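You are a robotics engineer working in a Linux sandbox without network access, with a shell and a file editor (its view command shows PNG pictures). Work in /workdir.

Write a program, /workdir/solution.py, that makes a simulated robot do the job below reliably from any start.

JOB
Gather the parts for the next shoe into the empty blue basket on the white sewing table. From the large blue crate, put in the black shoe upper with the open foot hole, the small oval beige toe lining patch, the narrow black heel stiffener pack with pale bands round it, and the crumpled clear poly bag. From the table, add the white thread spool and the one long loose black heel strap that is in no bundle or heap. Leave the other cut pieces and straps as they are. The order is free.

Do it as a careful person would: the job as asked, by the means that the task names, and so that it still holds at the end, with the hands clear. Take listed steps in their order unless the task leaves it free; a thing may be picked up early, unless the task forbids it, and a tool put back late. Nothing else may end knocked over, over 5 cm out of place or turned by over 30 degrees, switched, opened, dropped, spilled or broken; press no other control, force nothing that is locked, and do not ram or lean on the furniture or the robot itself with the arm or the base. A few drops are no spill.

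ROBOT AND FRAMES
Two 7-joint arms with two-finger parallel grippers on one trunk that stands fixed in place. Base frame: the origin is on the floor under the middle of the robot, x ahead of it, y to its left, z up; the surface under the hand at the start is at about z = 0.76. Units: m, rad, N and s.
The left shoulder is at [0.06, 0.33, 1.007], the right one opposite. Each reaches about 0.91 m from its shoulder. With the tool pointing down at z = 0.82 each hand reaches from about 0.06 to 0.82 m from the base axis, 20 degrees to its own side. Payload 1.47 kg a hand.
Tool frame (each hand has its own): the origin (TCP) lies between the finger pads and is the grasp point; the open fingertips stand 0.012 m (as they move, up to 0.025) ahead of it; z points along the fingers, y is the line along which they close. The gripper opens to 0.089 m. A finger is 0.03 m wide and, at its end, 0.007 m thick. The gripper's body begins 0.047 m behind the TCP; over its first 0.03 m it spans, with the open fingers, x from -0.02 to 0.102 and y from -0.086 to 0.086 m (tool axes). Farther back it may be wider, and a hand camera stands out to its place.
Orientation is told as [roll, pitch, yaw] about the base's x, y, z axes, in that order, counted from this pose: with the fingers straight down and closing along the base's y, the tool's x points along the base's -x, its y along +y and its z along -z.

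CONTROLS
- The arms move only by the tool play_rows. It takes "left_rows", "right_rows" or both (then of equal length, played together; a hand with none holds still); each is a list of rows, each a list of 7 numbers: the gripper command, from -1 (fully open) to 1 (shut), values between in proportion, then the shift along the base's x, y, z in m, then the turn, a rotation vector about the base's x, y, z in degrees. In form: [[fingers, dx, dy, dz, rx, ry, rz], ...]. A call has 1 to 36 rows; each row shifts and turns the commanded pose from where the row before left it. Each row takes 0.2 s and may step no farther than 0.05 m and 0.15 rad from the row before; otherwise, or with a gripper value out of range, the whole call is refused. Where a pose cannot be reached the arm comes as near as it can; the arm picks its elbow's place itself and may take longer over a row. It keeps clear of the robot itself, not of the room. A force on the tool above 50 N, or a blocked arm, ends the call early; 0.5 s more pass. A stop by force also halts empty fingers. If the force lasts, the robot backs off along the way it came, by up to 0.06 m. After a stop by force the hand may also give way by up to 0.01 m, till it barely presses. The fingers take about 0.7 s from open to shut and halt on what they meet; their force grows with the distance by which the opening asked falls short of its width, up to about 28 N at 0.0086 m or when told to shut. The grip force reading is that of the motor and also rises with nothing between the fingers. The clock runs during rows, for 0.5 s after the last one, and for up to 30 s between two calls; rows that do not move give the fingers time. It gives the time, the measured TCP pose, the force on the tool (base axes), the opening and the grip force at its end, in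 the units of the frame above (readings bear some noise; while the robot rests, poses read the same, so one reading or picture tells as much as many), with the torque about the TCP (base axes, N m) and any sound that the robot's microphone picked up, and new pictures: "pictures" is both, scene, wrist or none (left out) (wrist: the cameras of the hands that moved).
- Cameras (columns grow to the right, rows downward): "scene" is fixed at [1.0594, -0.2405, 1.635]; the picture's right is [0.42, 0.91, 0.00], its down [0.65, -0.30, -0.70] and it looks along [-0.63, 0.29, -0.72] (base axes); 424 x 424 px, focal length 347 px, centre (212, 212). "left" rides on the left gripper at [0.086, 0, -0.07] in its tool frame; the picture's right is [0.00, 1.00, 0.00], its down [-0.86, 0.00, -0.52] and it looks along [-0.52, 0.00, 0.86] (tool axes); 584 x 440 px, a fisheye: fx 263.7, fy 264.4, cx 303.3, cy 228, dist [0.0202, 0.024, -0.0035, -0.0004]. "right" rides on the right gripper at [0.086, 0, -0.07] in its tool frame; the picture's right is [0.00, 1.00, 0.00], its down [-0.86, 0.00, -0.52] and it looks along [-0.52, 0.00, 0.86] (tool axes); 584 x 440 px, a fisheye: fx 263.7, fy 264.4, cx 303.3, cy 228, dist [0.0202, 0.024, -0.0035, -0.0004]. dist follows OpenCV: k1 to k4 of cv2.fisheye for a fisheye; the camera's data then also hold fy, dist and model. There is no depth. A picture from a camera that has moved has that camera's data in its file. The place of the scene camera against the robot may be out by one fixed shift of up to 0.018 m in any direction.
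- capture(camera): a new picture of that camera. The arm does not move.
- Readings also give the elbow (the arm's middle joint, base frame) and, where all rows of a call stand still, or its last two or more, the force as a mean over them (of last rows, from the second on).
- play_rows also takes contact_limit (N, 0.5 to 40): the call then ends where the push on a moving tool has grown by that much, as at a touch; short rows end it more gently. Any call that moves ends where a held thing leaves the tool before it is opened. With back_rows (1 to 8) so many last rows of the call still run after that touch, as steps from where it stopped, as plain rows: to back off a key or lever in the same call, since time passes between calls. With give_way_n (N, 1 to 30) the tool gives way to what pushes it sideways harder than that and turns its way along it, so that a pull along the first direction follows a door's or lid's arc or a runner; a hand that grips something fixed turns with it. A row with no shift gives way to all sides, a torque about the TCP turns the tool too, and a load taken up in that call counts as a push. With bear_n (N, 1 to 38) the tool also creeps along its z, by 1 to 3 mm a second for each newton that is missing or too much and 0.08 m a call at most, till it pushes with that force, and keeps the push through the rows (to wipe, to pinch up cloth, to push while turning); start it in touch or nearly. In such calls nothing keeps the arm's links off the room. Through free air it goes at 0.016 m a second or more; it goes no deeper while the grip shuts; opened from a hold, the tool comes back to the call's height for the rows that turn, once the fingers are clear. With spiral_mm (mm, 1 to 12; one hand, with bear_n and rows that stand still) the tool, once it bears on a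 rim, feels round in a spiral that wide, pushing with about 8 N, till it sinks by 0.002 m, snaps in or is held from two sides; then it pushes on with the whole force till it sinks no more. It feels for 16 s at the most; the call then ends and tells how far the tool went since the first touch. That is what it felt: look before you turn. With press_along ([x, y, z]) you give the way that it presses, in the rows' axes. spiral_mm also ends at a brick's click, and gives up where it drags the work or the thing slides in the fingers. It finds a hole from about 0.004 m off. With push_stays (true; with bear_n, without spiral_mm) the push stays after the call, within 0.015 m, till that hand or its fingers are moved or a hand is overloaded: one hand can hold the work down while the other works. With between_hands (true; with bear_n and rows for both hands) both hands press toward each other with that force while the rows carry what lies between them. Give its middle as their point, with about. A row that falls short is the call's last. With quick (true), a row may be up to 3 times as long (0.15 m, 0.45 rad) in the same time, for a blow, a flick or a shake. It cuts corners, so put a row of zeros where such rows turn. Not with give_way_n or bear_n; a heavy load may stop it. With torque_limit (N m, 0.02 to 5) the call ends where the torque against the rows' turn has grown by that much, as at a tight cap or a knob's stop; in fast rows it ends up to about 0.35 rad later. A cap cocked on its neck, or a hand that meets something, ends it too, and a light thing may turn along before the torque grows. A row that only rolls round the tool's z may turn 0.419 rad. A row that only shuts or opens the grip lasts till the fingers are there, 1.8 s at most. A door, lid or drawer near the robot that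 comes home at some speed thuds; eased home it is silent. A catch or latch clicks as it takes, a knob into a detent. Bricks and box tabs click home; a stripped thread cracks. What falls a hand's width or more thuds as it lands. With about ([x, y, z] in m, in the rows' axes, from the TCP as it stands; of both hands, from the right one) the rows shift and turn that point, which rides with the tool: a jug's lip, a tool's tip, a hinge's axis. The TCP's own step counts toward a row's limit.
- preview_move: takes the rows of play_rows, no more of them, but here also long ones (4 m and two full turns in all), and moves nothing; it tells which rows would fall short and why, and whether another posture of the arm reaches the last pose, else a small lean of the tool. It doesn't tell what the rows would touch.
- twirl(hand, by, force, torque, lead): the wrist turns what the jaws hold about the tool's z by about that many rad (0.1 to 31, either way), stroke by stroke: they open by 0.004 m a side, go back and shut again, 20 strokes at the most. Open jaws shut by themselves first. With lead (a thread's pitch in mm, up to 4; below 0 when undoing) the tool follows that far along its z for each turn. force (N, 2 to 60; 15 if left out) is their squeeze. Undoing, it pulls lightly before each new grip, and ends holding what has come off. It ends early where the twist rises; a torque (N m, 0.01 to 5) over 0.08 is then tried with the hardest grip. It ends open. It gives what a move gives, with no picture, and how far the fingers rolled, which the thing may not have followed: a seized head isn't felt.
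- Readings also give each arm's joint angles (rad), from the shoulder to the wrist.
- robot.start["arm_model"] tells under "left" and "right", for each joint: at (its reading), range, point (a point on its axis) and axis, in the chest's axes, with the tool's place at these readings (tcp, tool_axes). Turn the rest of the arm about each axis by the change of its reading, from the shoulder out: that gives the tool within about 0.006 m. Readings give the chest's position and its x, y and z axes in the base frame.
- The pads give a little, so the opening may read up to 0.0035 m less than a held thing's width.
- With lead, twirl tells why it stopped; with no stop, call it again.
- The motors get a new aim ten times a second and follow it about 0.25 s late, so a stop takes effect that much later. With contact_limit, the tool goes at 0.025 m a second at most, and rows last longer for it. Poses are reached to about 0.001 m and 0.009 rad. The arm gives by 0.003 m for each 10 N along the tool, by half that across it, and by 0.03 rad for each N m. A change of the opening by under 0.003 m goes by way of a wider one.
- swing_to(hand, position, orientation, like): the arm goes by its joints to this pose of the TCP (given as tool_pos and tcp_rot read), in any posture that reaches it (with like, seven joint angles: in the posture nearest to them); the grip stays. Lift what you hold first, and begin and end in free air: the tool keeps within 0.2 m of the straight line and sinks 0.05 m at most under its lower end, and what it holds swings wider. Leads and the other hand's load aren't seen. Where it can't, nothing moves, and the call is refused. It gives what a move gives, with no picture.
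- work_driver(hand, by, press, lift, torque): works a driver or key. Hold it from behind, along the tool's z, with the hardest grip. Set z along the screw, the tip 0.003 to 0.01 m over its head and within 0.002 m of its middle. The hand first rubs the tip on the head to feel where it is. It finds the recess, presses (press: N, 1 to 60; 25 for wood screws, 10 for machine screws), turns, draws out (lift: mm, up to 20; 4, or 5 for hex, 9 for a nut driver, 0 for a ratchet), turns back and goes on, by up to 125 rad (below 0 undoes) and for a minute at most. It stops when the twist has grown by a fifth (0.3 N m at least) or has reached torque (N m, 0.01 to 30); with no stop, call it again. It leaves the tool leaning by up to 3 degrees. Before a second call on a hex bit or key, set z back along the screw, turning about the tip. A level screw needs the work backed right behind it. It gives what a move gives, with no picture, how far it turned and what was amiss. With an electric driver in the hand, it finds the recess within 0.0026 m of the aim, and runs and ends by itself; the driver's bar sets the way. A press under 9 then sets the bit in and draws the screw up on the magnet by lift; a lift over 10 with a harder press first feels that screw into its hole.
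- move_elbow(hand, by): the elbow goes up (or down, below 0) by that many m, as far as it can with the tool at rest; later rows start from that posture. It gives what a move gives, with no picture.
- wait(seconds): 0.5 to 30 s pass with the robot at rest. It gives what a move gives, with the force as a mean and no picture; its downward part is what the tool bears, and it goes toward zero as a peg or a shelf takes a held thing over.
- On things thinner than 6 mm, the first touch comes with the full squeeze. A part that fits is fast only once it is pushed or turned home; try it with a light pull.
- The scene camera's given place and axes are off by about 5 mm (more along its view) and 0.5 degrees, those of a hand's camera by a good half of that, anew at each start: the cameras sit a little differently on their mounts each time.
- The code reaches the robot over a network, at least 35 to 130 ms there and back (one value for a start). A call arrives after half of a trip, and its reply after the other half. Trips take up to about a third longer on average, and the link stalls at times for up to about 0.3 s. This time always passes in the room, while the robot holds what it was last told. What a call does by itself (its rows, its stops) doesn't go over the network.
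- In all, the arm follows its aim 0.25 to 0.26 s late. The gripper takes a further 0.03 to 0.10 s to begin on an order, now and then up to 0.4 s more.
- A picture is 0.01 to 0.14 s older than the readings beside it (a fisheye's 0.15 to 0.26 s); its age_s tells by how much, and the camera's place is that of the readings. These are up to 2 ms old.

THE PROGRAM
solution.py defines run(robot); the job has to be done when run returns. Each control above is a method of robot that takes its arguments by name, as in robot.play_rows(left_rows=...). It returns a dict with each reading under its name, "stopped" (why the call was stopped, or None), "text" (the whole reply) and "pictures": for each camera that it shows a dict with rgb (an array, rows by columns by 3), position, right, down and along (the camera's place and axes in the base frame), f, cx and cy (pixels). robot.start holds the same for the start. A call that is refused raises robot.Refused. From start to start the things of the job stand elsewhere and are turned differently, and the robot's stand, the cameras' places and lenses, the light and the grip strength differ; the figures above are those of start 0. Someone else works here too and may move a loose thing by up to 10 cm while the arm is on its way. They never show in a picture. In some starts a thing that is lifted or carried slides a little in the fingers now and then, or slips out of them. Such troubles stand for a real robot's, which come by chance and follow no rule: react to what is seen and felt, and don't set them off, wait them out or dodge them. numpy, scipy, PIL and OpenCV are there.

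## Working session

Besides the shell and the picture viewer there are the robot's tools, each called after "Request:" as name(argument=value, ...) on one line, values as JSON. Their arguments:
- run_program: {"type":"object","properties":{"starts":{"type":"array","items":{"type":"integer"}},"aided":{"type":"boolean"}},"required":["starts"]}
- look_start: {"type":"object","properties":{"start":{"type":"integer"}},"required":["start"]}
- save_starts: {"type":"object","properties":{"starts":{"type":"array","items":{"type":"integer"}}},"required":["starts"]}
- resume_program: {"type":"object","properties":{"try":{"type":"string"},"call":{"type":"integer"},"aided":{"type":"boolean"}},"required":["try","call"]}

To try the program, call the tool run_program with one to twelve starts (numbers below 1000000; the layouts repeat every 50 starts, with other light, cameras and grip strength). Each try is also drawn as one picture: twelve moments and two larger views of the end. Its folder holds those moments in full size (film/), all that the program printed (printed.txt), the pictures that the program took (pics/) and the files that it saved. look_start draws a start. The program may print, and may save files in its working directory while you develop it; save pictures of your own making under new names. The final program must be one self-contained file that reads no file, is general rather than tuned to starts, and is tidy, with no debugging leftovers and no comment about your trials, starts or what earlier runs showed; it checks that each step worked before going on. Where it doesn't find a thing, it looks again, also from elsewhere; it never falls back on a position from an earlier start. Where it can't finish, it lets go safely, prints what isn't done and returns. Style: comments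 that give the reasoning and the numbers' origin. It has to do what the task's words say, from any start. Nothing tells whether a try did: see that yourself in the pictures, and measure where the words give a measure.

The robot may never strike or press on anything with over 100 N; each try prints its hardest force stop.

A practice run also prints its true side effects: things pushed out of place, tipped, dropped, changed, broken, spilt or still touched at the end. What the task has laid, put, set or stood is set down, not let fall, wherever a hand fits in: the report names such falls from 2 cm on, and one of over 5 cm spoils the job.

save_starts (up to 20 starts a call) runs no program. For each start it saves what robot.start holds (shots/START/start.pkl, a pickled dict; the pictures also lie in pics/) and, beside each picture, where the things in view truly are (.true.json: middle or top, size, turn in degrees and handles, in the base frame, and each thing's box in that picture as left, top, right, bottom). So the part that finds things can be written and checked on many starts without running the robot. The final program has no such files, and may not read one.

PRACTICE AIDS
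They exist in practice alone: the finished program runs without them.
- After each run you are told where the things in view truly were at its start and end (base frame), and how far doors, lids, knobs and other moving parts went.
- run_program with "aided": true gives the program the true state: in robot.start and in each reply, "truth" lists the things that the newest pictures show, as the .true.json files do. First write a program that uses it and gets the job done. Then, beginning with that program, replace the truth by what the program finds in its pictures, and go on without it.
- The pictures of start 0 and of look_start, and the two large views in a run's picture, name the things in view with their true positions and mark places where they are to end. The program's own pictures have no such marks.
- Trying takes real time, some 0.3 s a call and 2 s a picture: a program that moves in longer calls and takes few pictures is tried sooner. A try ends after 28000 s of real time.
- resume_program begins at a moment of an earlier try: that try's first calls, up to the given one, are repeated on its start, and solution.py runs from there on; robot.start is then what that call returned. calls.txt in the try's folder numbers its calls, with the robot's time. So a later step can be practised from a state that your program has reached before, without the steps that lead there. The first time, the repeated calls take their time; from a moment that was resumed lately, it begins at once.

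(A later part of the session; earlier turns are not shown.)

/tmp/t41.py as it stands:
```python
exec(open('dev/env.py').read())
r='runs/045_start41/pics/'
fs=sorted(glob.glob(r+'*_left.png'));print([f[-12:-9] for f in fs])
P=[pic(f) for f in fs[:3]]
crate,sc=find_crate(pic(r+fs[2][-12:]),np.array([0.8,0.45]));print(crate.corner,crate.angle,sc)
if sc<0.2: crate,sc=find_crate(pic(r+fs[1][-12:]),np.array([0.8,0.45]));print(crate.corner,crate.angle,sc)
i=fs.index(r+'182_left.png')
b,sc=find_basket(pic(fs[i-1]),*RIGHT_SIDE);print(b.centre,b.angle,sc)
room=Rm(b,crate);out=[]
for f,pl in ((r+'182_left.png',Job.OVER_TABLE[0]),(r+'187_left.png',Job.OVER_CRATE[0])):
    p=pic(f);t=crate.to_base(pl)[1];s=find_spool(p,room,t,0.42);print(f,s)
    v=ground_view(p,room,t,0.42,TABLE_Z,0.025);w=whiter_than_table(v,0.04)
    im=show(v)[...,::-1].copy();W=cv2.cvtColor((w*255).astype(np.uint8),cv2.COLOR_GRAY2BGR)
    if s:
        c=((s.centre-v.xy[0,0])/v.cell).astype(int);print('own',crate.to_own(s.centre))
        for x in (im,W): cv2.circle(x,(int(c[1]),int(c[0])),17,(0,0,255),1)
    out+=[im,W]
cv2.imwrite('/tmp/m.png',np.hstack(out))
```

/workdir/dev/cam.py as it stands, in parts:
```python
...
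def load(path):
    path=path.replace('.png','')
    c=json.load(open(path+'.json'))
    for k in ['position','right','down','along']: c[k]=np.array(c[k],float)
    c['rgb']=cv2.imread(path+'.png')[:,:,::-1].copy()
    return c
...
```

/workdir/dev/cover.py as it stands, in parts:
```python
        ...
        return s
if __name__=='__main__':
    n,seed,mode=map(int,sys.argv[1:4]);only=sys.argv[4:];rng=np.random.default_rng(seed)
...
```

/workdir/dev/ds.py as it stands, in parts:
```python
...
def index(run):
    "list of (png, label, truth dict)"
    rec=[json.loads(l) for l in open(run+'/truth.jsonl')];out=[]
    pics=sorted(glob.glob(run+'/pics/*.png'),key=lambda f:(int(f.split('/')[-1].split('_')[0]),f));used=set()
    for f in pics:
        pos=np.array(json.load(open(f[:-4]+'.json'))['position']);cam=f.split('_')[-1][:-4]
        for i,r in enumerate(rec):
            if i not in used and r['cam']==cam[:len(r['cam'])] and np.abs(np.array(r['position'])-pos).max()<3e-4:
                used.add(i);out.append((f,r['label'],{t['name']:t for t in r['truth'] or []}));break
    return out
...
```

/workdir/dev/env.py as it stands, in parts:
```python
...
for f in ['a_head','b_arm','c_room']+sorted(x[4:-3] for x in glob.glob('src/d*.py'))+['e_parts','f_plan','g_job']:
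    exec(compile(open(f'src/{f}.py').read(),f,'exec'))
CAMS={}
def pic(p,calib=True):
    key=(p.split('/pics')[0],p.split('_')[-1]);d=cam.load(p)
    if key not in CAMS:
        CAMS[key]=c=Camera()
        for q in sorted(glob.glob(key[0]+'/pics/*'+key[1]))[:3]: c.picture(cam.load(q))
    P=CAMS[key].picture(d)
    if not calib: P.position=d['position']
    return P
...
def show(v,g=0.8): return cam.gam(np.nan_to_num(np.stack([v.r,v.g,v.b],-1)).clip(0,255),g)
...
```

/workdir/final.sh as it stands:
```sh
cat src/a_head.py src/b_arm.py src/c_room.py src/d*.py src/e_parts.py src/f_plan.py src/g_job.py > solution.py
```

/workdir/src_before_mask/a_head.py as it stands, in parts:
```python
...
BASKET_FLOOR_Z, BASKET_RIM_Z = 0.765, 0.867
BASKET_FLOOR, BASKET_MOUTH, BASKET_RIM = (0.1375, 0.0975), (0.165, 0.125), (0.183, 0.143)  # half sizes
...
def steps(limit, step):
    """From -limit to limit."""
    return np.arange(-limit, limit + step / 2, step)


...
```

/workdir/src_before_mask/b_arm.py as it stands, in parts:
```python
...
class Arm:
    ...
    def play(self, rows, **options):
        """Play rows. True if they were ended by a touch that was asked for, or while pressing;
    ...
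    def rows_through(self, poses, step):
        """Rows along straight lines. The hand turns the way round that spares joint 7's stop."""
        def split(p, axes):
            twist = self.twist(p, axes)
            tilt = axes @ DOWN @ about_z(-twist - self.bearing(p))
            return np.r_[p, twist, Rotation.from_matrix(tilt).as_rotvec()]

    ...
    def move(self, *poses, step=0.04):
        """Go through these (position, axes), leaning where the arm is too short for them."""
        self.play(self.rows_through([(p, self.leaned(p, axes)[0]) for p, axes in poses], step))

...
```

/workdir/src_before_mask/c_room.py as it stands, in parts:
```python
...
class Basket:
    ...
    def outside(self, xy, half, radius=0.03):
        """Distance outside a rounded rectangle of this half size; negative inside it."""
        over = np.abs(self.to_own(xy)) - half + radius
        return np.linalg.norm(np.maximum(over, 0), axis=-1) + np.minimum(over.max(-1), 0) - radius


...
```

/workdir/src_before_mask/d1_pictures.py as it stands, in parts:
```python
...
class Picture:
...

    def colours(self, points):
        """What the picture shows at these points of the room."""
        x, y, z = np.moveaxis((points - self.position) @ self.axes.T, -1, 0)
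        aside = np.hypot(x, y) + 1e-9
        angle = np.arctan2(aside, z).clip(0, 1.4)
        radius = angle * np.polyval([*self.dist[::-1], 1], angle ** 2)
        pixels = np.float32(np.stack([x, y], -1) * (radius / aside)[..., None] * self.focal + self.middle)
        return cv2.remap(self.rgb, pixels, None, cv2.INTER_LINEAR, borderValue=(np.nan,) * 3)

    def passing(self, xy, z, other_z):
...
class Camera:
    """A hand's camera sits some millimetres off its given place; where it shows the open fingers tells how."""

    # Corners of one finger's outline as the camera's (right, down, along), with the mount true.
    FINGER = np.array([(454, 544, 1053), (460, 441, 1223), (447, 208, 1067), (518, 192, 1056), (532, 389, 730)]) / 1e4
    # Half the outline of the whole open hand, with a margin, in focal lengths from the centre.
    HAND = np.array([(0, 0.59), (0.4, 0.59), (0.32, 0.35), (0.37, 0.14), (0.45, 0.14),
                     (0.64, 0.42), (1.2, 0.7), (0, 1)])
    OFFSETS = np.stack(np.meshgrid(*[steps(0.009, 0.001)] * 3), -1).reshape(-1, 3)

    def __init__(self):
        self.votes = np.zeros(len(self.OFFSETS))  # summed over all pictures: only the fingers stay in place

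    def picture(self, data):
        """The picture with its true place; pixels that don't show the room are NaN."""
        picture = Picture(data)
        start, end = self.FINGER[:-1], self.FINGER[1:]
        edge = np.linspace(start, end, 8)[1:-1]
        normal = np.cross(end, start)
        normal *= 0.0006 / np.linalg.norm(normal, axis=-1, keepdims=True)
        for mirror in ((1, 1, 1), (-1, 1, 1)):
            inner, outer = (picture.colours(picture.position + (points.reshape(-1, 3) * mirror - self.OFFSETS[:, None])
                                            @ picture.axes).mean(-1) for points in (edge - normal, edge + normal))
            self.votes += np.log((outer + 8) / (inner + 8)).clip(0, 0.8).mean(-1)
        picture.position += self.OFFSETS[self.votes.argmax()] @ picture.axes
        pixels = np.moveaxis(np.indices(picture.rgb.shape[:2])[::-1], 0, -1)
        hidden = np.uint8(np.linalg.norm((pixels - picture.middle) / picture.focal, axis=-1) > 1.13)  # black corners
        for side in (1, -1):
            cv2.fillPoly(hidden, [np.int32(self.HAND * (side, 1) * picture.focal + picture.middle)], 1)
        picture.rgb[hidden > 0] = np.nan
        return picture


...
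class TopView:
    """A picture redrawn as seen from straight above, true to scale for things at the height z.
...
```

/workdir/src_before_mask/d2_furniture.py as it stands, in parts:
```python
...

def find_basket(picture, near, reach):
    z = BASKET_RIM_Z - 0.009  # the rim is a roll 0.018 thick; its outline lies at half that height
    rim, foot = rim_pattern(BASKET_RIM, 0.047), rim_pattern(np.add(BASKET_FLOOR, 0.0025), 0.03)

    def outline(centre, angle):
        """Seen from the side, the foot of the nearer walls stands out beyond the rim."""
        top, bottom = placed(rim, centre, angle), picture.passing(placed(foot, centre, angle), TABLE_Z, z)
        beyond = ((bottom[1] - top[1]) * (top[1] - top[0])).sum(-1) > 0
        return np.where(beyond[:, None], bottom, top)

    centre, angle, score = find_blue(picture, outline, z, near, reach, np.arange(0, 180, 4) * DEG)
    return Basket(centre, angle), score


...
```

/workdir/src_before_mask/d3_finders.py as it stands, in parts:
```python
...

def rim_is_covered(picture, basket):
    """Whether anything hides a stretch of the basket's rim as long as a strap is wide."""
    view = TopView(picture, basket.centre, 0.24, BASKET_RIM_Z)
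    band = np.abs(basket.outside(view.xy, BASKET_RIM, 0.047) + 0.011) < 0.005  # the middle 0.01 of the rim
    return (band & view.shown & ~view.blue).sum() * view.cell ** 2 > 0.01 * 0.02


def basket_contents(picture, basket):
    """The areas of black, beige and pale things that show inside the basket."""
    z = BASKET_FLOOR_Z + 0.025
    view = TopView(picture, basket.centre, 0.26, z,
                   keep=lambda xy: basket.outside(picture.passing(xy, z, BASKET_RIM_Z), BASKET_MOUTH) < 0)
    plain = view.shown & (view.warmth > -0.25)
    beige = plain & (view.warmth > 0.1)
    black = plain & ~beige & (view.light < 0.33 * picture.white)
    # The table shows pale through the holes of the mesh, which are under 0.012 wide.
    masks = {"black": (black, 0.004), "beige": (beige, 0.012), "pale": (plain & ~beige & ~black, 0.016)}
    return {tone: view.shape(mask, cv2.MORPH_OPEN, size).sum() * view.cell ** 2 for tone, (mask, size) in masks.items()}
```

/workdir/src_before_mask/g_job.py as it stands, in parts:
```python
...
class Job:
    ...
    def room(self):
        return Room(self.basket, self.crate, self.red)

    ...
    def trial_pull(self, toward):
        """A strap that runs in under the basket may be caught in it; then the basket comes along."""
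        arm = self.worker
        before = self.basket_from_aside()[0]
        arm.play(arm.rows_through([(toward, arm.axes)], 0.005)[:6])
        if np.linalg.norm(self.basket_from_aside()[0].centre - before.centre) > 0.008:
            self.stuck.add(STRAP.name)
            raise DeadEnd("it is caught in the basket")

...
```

```bash
cd /workdir; python3 - <<'E'
def sub(f,a,b):
    s=open(f).read();assert s.count(a)==1,(f,a);open(f,'w').write(s.replace(a,b))
f='src/d1_pictures.py'
sub(f,'''    def colours(self, points):
        """What the picture shows at these points of the room."""
''','''    def pixels(self, points):
        """Where the picture shows these points of the room."""
''')
sub(f,'''        pixels = np.float32(np.stack([x, y], -1) * (radius / aside)[..., None] * self.focal + self.middle)
        return cv2.remap(self.rgb, pixels, None, cv2.INTER_LINEAR, borderValue=(np.nan,) * 3)
''','''        return np.float32(np.stack([x, y], -1) * (radius / aside)[..., None] * self.focal + self.middle)

    def colours(self, points):
        return cv2.remap(self.rgb, self.pixels(points), None, cv2.INTER_LINEAR, borderValue=(np.nan,) * 3)
''')
sub(f,'''    # Half the outline of the whole open hand, with a margin, in focal lengths from the centre.
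    HAND = np.array([(0, 0.59), (0.4, 0.59), (0.32, 0.35), (0.37, 0.14), (0.45, 0.14),
                     (0.64, 0.42), (1.2, 0.7), (0, 1)])
    OFFSETS = np.stack(np.meshgrid(*[steps(0.009, 0.001)] * 3), -1).reshape(-1, 3)
''','''    # Half the outline of the whole open hand likewise, with a margin of about 0.004.
    HAND = np.array([(0, 39, 59), (28, 42, 60), (42, 46, 123), (42, 16, 109), (51, 16, 106),
                     (56, 37, 72), (83, 48, 28), (0, 164, 114)]) / 1e3
    # The mount's error scatters by 0.0017 across the view and by 0.004 along it.
    OFFSETS = np.stack(np.meshgrid(*[steps(limit, 0.001) for limit in (0.007, 0.007, 0.013)]), -1).reshape(-1, 3)
''')
sub(f,'''        picture.position += self.OFFSETS[self.votes.argmax()] @ picture.axes
''','''        given = picture.position
        picture.position = given + self.OFFSETS[self.votes.argmax()] @ picture.axes
''')
sub(f,'''        for side in (1, -1):
            cv2.fillPoly(hidden, [np.int32(self.HAND * (side, 1) * picture.focal + picture.middle)], 1)
''','''        hand = np.vstack([self.HAND, self.HAND[::-1] * (-1, 1, 1)])
        cv2.fillPoly(hidden, [np.int32(picture.pixels(given + hand @ picture.axes))], 1)
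''')
f='src/g_job.py'
sub(f,'''        arm.play(arm.rows_through([(toward, arm.axes)], 0.005)[:6])
''','''        way = toward - arm.p
        arm.move((arm.p + way * min(1, 0.03 / np.linalg.norm(way)), arm.axes), step=0.005)
''')
E
cat > /tmp/tm2.py <<'E'
exec(open('dev/env.py').read())
R=sorted(pickle.load(open('/tmp/edges.pkl','rb')),key=lambda x:x[2])
sel=R[:2]+R[-2:]+[min(R,key=lambda x:x[3][0]),max(R,key=lambda x:x[3][0]),min(R,key=lambda x:x[3][1]),max(R,key=lambda x:x[3][1]),R[len(R)//2]]
out=[]
for r,h,*_ in sel:
    f=sorted(glob.glob(f'{r}/pics/*_{h}.png'))[4];p=pic(f);im=cv2.imread(f);im=(255*(im/255.)**.7).astype(np.uint8)
    c=CAMS[(r,f.split('_')[-1])]
    cs,_=cv2.findContours(np.uint8(np.isnan(p.rgb[...,0])),cv2.RETR_LIST,cv2.CHAIN_APPROX_NONE);cv2.drawContours(im,cs,-1,(0,255,0),1)
    im=im[220:].copy();cv2.putText(im,f'{r[5:]} {h} {(c.OFFSETS[c.votes.argmax()]*1000).round()}',(3,14),0,.5,(0,255,255));out.append(im)
cv2.imwrite('/tmp/m.png',np.vstack([np.hstack(out[i:i+3]) for i in (0,3,6)]))
E
python3 /tmp/tm2.py; cp /tmp/m.png /tmp/masks.png; python3 /tmp/t41.py
```

```text
['000', '006', '011', '014', '018', '036', '041', '045', '066', '071', '075', '095', '100', '103', '123', '128', '131', '151', '156', '159', '178', '182', '187', '191']
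[0.41549248 0.2166437 ] 4.2359440696118065e-05 0.34358474612236023
[ 0.37531295 -0.27056429] 2.179447485840332 0.6267659068107605
runs/045_start41/pics/182_left.png None
runs/045_start41/pics/187_left.png None
```

View /tmp/masks.png

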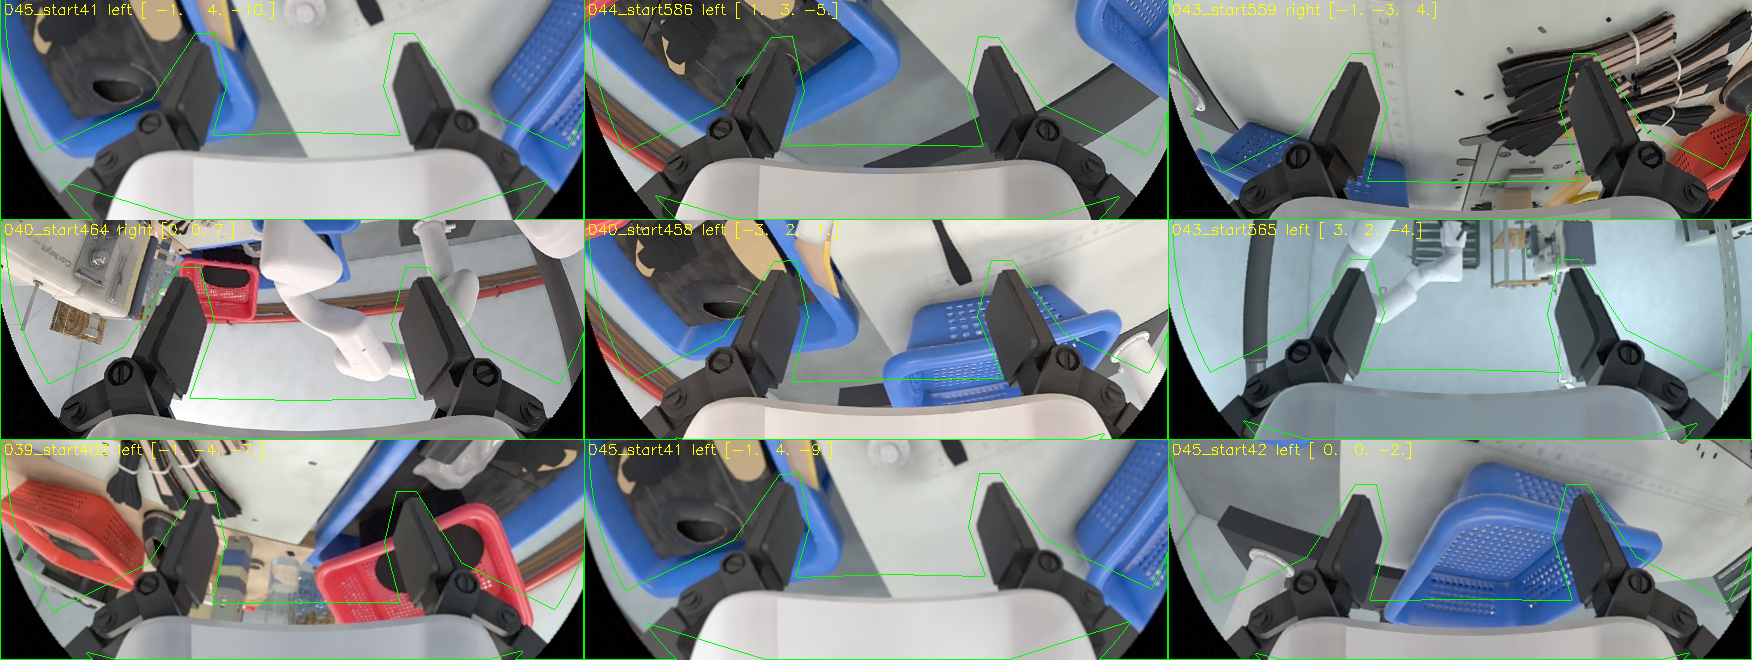

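```bash
cd /workdir; sed -i 's/(83, 48, 28), (0, 164, 114)\]/(83, 48, 28), (60, 80, 20)]/' src/d1_pictures.py; cat dev/tf.py; cat dev/data.py | head -40; cat dev/smoke.py | head -20
```

```text
exec(open('dev/env.py').read())
import warnings
np.set_printoptions(precision=3,suppress=True,linewidth=200)
key=sys.argv[1];pat=sys.argv[2] if len(sys.argv)>2 else 'runs/013_*'
part=[p for p in PARTS if key in p.name][0]
for kind in ('search','close'):
  for p,l,T,room,now in with_state(all_pics(pat)):
    if l!=kind+' '+part.name: continue
    P=pic(p);s=true_seen(part,T);DEBUG.clear();t0=time.time()
    near,reach=(P.position[:2]-(0.05,0),0.42) if kind=='search' else (s.centre+0.01,0.22)
    f=FIND[part.name](P,room,near,reach)
    e='none' if f is None else (np.round(1000*(f.centre-s.centre)),round(wrap((f.angle-s.angle)/DEG,360 if part is UPPER else 180)),round(f.base-s.base,3),f.bed and np.round(1000*(f.bed.centre-true_seen(PACK,T).centre)))
    print(kind,p[9:].replace('/pics','')[:-4],e,{k:np.array(v).round(4 if k=='spool' else 3).tolist() for k,v in DEBUG.items()},'%.1fs'%(time.time()-t0),np.round(1000*(P.position-cam.load(p)['position'])@P.axes.T))
import sys,glob,pickle,os
sys.path.insert(0,'dev')
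from ds import index
from cam import load
def all_pics(pattern='runs/013_*'):
    out=[]
    for r in sorted(glob.glob(pattern)):
        f=r+'/index.pkl'
        if not os.path.exists(f): pickle.dump(index(r),open(f,'wb'))
        out+=pickle.load(open(f,'rb'))
    return out
"replays pictures of an earlier run to a fake robot: catches plain errors only"
import sys,os,pickle,runpy,glob
sys.path.insert(0,'/workdir/dev')
import numpy as np,cam
from data import all_pics
from scipy.spatial.transform import Rotation as R
run=sys.argv[1] if len(sys.argv)>1 else 'runs/013_start102';k=int(run.split('start')[1])%50
A=[(os.path.abspath(p),l) for p,l,t in all_pics(run) if 'scene' not in p];D={p:cam.load(p) for p,l in A}
class Fake:
    class Refused(Exception): pass
    def __init__(s):
        s.start=pickle.load(open(f'shots/{k}/start.pkl','rb'));s.r={a:b for a,b in s.start.items() if a!='pictures'};s.r.update(stopped=None,text='')
    def pic(s,h):
        ax=R.from_euler('xyz',s.r[h+'_tcp_rot']).as_matrix()@np.diag([-1,1,-1]);c=s.r[h+'_tool_pos']+ax@(0.086,0,-0.07);lab=G['LABEL'][0] if 'LABEL' in G else ''
        p=min(A,key=lambda a:np.linalg.norm(D[a[0]]['position']-c)+(0 if a[1].startswith(lab) else 0.1))[0];return {h:dict(D[p],dist=np.array(D[p]['dist']))}
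    def play_rows(s,left_rows=None,right_rows=None,pictures=None,**o):
        for h,rows in (('left',left_rows),('right',right_rows)):
            for r in rows or []:
                assert np.linalg.norm(r[1:4])<=0.05 and np.linalg.norm(r[4:])<=8.59 and abs(r[0])<=1 and len(rows)<=36,r
                s.r[h+'_tool_pos']=np.add(s.r[h+'_tool_pos'],r[1:4]);s.r[h+'_tcp_rot']=(R.from_rotvec(r[4:],degrees=True)*R.from_euler('xyz',s.r[h+'_tcp_rot'])).as_euler('xyz');s.r[h+'_finger_gap']=max(0.03,(1-r[0])*0.0445);hh=h
```

```bash
cd /workdir; cat > dev/ab.py <<'E'
"old against new sources on the saved, labelled pictures"
import sys,glob,os,warnings
warnings.simplefilter('ignore')
sys.path.insert(0,'dev')
from multiprocessing import Pool
def env(d):
    G={'__name__':'__main__'};exec(open('dev/env.py').read().replace("f'src/{f}.py'",f"f'{d}/{{f}}.py'"),G);return G
A,B=env(sys.argv[1]),env('src')
import numpy as np
def one(r):
    out=[]
    try: S=A['with_state'](A['all_pics'](r))
    except Exception as e: return out
    for p,l,T,room,now in S:
        if 'scene' in p: continue
        name=l.split(' ',1)[-1]
        if l.startswith(('search','close')) and name in A['FIND'] and name in T:
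            res=[]
            for G in (A,B):
                P=G['pic'](p);c=np.array(T[name]['centre'][:2])
                near,reach=(P.position[:2]-(0.05,0),0.42) if l.startswith('search') else (c+0.01,0.24)
                res.append(G['FIND'][name](P,room,near,reach))
            a,b=res;d=0 if a is None and b is None else 1 if a is None or b is None else np.linalg.norm(a.centre-b.centre)
            out.append((p,l,d,a and (a.centre-c).round(3),b and (b.centre-c).round(3)))
        elif l=='check':
            res=[]
            for G in (A,B):
                P=G['pic'](p);f,s=G['find_basket'](P,room.basket.centre,0.13)
                res.append((f.centre,s,G['rim_is_covered'](P,f),G['basket_contents'](P,f)))
            a,b=res;d=max(np.linalg.norm(a[0]-b[0]),float(a[2]!=b[2]),10*max(abs(a[3][k]-b[3][k]) for k in a[3]))
            out.append((p,l,d,a,b))
    return out
rs=[r for r in sorted(glob.glob('runs/0[1-4]*_start*')) if os.path.exists(r+'/truth.jsonl') and '"truth": [' in open(r+'/truth.jsonl').readline() and r<'runs/047'][-36:]
print(len(rs),flush=True)
R=sum(Pool(2).map(one,rs,1),[]);d=np.array([x[2] for x in R]);print(len(R),np.percentile(d,[50,90,99]))
for x in R:
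    if x[2]>0.004: print(x)
E
time timeout 570 python3 dev/ab.py src_before_mask 2>&1 | cut -c1-420 | tail -30
```

```text
36
multiprocessing.pool.RemoteTraceback: 
"""
Traceback (most recent call last):
  File "/workdir/dev/ab.py", line 28, in one
    P=G['pic'](p);f,s=G['find_basket'](P,room.basket.centre,0.13)
  File "<string>", line 9, in pic
  File "/workdir/dev/cam.py", line 4, in load
    c=json.load(open(path+'.json'))
                ~~~~^^^^^^^^^^^^^^
FileNotFoundError: [Errno 2] No such file or directory: 'runs/018_start51/pics/006_left.json'
"""

The above exception was the direct cause of the following exception:

Traceback (most recent call last):
  File "/workdir/dev/ab.py", line 35, in <module>
    R=sum(Pool(2).map(one,rs,1),[]);d=np.array([x[2] for x in R]);print(len(R),np.percentile(d,[50,90,99]))
          ~~~~~~~~~~~^^^^^^^^^^
FileNotFoundError: [Errno 2] No such file or directory: 'runs/018_start51/pics/006_left.json'
real	0m41.743s
user	1m4.894s
sys	0m14.928s
```

```bash
cd /workdir; sed -i "s/if 'scene' in p: continue/if 'scene' in p or not os.path.exists(p.replace('.png','')+'.json'): continue/" dev/ab.py; df -h /workdir | tail -1; time timeout 570 python3 dev/ab.py src_before_mask 2>&1 | cut -c1-420 | tail -30
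```

```text
/dev/vda        252G  2.5G   79G   4% /
36
160 [2.42861287e-17 1.06386261e-03 4.84881082e-02]
('runs/042_start509/pics/233_left.png', 'search black heel stiffener pack', np.float64(0.0059842167627923515), array([0.047, 0.001]), array([0.041, 0.002]))
('runs/042_start531/pics/012_left.png', 'check', 1.0, (array([ 0.35232937, -0.43328492]), np.float64(0.5795324444770813), np.False_, {'black': np.float64(0.0), 'beige': np.float64(0.0), 'pale': np.float64(0.00268)}), (array([ 0.3515511 , -0.43259107]), np.float64(0.588179349899292), np.True_, {'black': np.float64(0.0), 'beige': np.float64(0.0), 'pale': np.float64(0.002632)}))
('runs/043_start559/pics/081_right.png', 'check', np.float64(0.006199999999999999), (array([ 0.39842009, -0.43714353]), np.float64(0.7013004422187805), np.False_, {'black': np.float64(0.001356), 'beige': np.float64(0.0), 'pale': np.float64(0.003636)}), (array([ 0.39885113, -0.4372463 ]), np.float64(0.6872108578681946), np.False_, {'black': np.float64(0.0013759999999999998), 'beige': np.float64(0.0), 'pale': np.float6
('runs/043_start559/pics/234_left.png', 'search black heel stiffener pack', np.float64(0.08878574573601203), array([0.102, 0.007]), array([0.013, 0.003]))
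('runs/043_start559/pics/255_left.png', 'search black heel stiffener pack', np.float64(0.00802423834186558), array([0.022, 0.005]), array([0.014, 0.004]))
('runs/043_start559/pics/274_left.png', 'search black heel stiffener pack', np.float64(0.0204846651479744), array([0.039, 0.004]), array([0.06 , 0.005]))
('runs/043_start565/pics/183_left.png', 'search shoe upper', np.float64(0.011120813803476895), array([0.027, 0.003]), array([0.039, 0.003]))
('runs/043_start565/pics/245_left.png', 'search black heel stiffener pack', np.float64(0.01662829898094413), array([0.05 , 0.001]), array([0.034, 0.   ]))
real	0m40.948s
user	1m5.006s
sys	0m14.714s
```

```bash
cd /workdir; cat > /tmp/t5.py <<'E'
exec(open('dev/env.py').read())
p='runs/042_start531/pics/012_left.png';P=pic(p);f,s=find_basket(P,np.array([0.352,-0.433]),0.13)
view=TopView(P,f.centre,0.24,BASKET_RIM_Z);band=np.abs(f.outside(view.xy,BASKET_RIM,0.047)+0.011)<0.005;m=band&view.shown&~view.blue
print(m.sum()*view.cell**2,P.position)
im=show(view)[...,::-1].copy();im[m]=(0,0,255);im=cv2.resize(im,(440,440))
cv2.imwrite('/tmp/m.png',np.hstack([cv2.imread(p),im]))
E
python3 /tmp/t5.py
```

```text
7.999999999999999e-05 [ 0.3755825 -0.2898013  1.1315849]
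```

View /tmp/m.png

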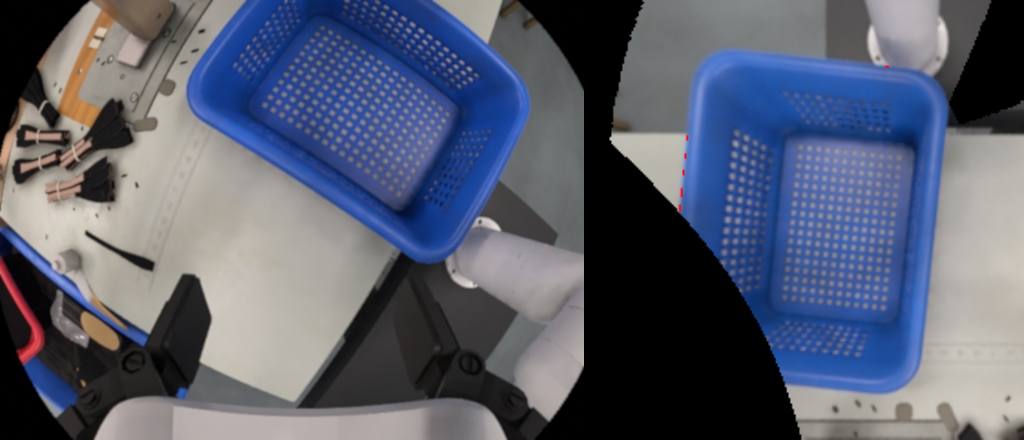

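```bash
cd /workdir; sh final.sh; python3 -m pyflakes solution.py 2>&1 | head; awk 'length>120' solution.py | wc -l; diff dev/solution_045.py.txt solution.py; md5sum solution.py; ls -d runs/*start6[0-4][0-9] 2>/dev/null
```

```text
python3.13: No module named pyflakes
0
435,436c435,436
<     def colours(self, points):
<         """What the picture shows at these points of the room."""
---
>     def pixels(self, points):
>         """Where the picture shows these points of the room."""
441,442c441,444
<         pixels = np.float32(np.stack([x, y], -1) * (radius / aside)[..., None] * self.focal + self.middle)
<         return cv2.remap(self.rgb, pixels, None, cv2.INTER_LINEAR, borderValue=(np.nan,) * 3)
---
>         return np.float32(np.stack([x, y], -1) * (radius / aside)[..., None] * self.focal + self.middle)
> 
>     def colours(self, points):
>         return cv2.remap(self.rgb, self.pixels(points), None, cv2.INTER_LINEAR, borderValue=(np.nan,) * 3)
454,457c456,460
<     # Half the outline of the whole open hand, with a margin, in focal lengths from the centre.
<     HAND = np.array([(0, 0.59), (0.4, 0.59), (0.32, 0.35), (0.37, 0.14), (0.45, 0.14),
<                      (0.64, 0.42), (1.2, 0.7), (0, 1)])
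<     OFFSETS = np.stack(np.meshgrid(*[steps(0.009, 0.001)] * 3), -1).reshape(-1, 3)
---
>     # Half the outline of the whole open hand likewise, with a margin of about 0.004.
>     HAND = np.array([(0, 39, 59), (28, 42, 60), (42, 46, 123), (42, 16, 109), (51, 16, 106),
>                      (56, 37, 72), (83, 48, 28), (60, 80, 20)]) / 1e3
>     # The mount's error scatters by 0.0017 across the view and by 0.004 along it.
>     OFFSETS = np.stack(np.meshgrid(*[steps(limit, 0.001) for limit in (0.007, 0.007, 0.013)]), -1).reshape(-1, 3)
473c476,477
<         picture.position += self.OFFSETS[self.votes.argmax()] @ picture.axes
---
>         given = picture.position
>         picture.position = given + self.OFFSETS[self.votes.argmax()] @ picture.axes
476,477c480,481
<         for side in (1, -1):
<             cv2.fillPoly(hidden, [np.int32(self.HAND * (side, 1) * picture.focal + picture.middle)], 1)
---
>         hand = np.vstack([self.HAND, self.HAND[::-1] * (-1, 1, 1)])
>         cv2.fillPoly(hidden, [np.int32(picture.pixels(given + hand @ picture.axes))], 1)
1207c1211,1212
<         arm.play(arm.rows_through([(toward, arm.axes)], 0.005)[:6])
---
>         way = toward - arm.p
>         arm.move((arm.p + way * min(1, 0.03 / np.linalg.norm(way)), arm.axes), step=0.005)
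9741f12c909ca7993fbf40be137d4db7  solution.py
```

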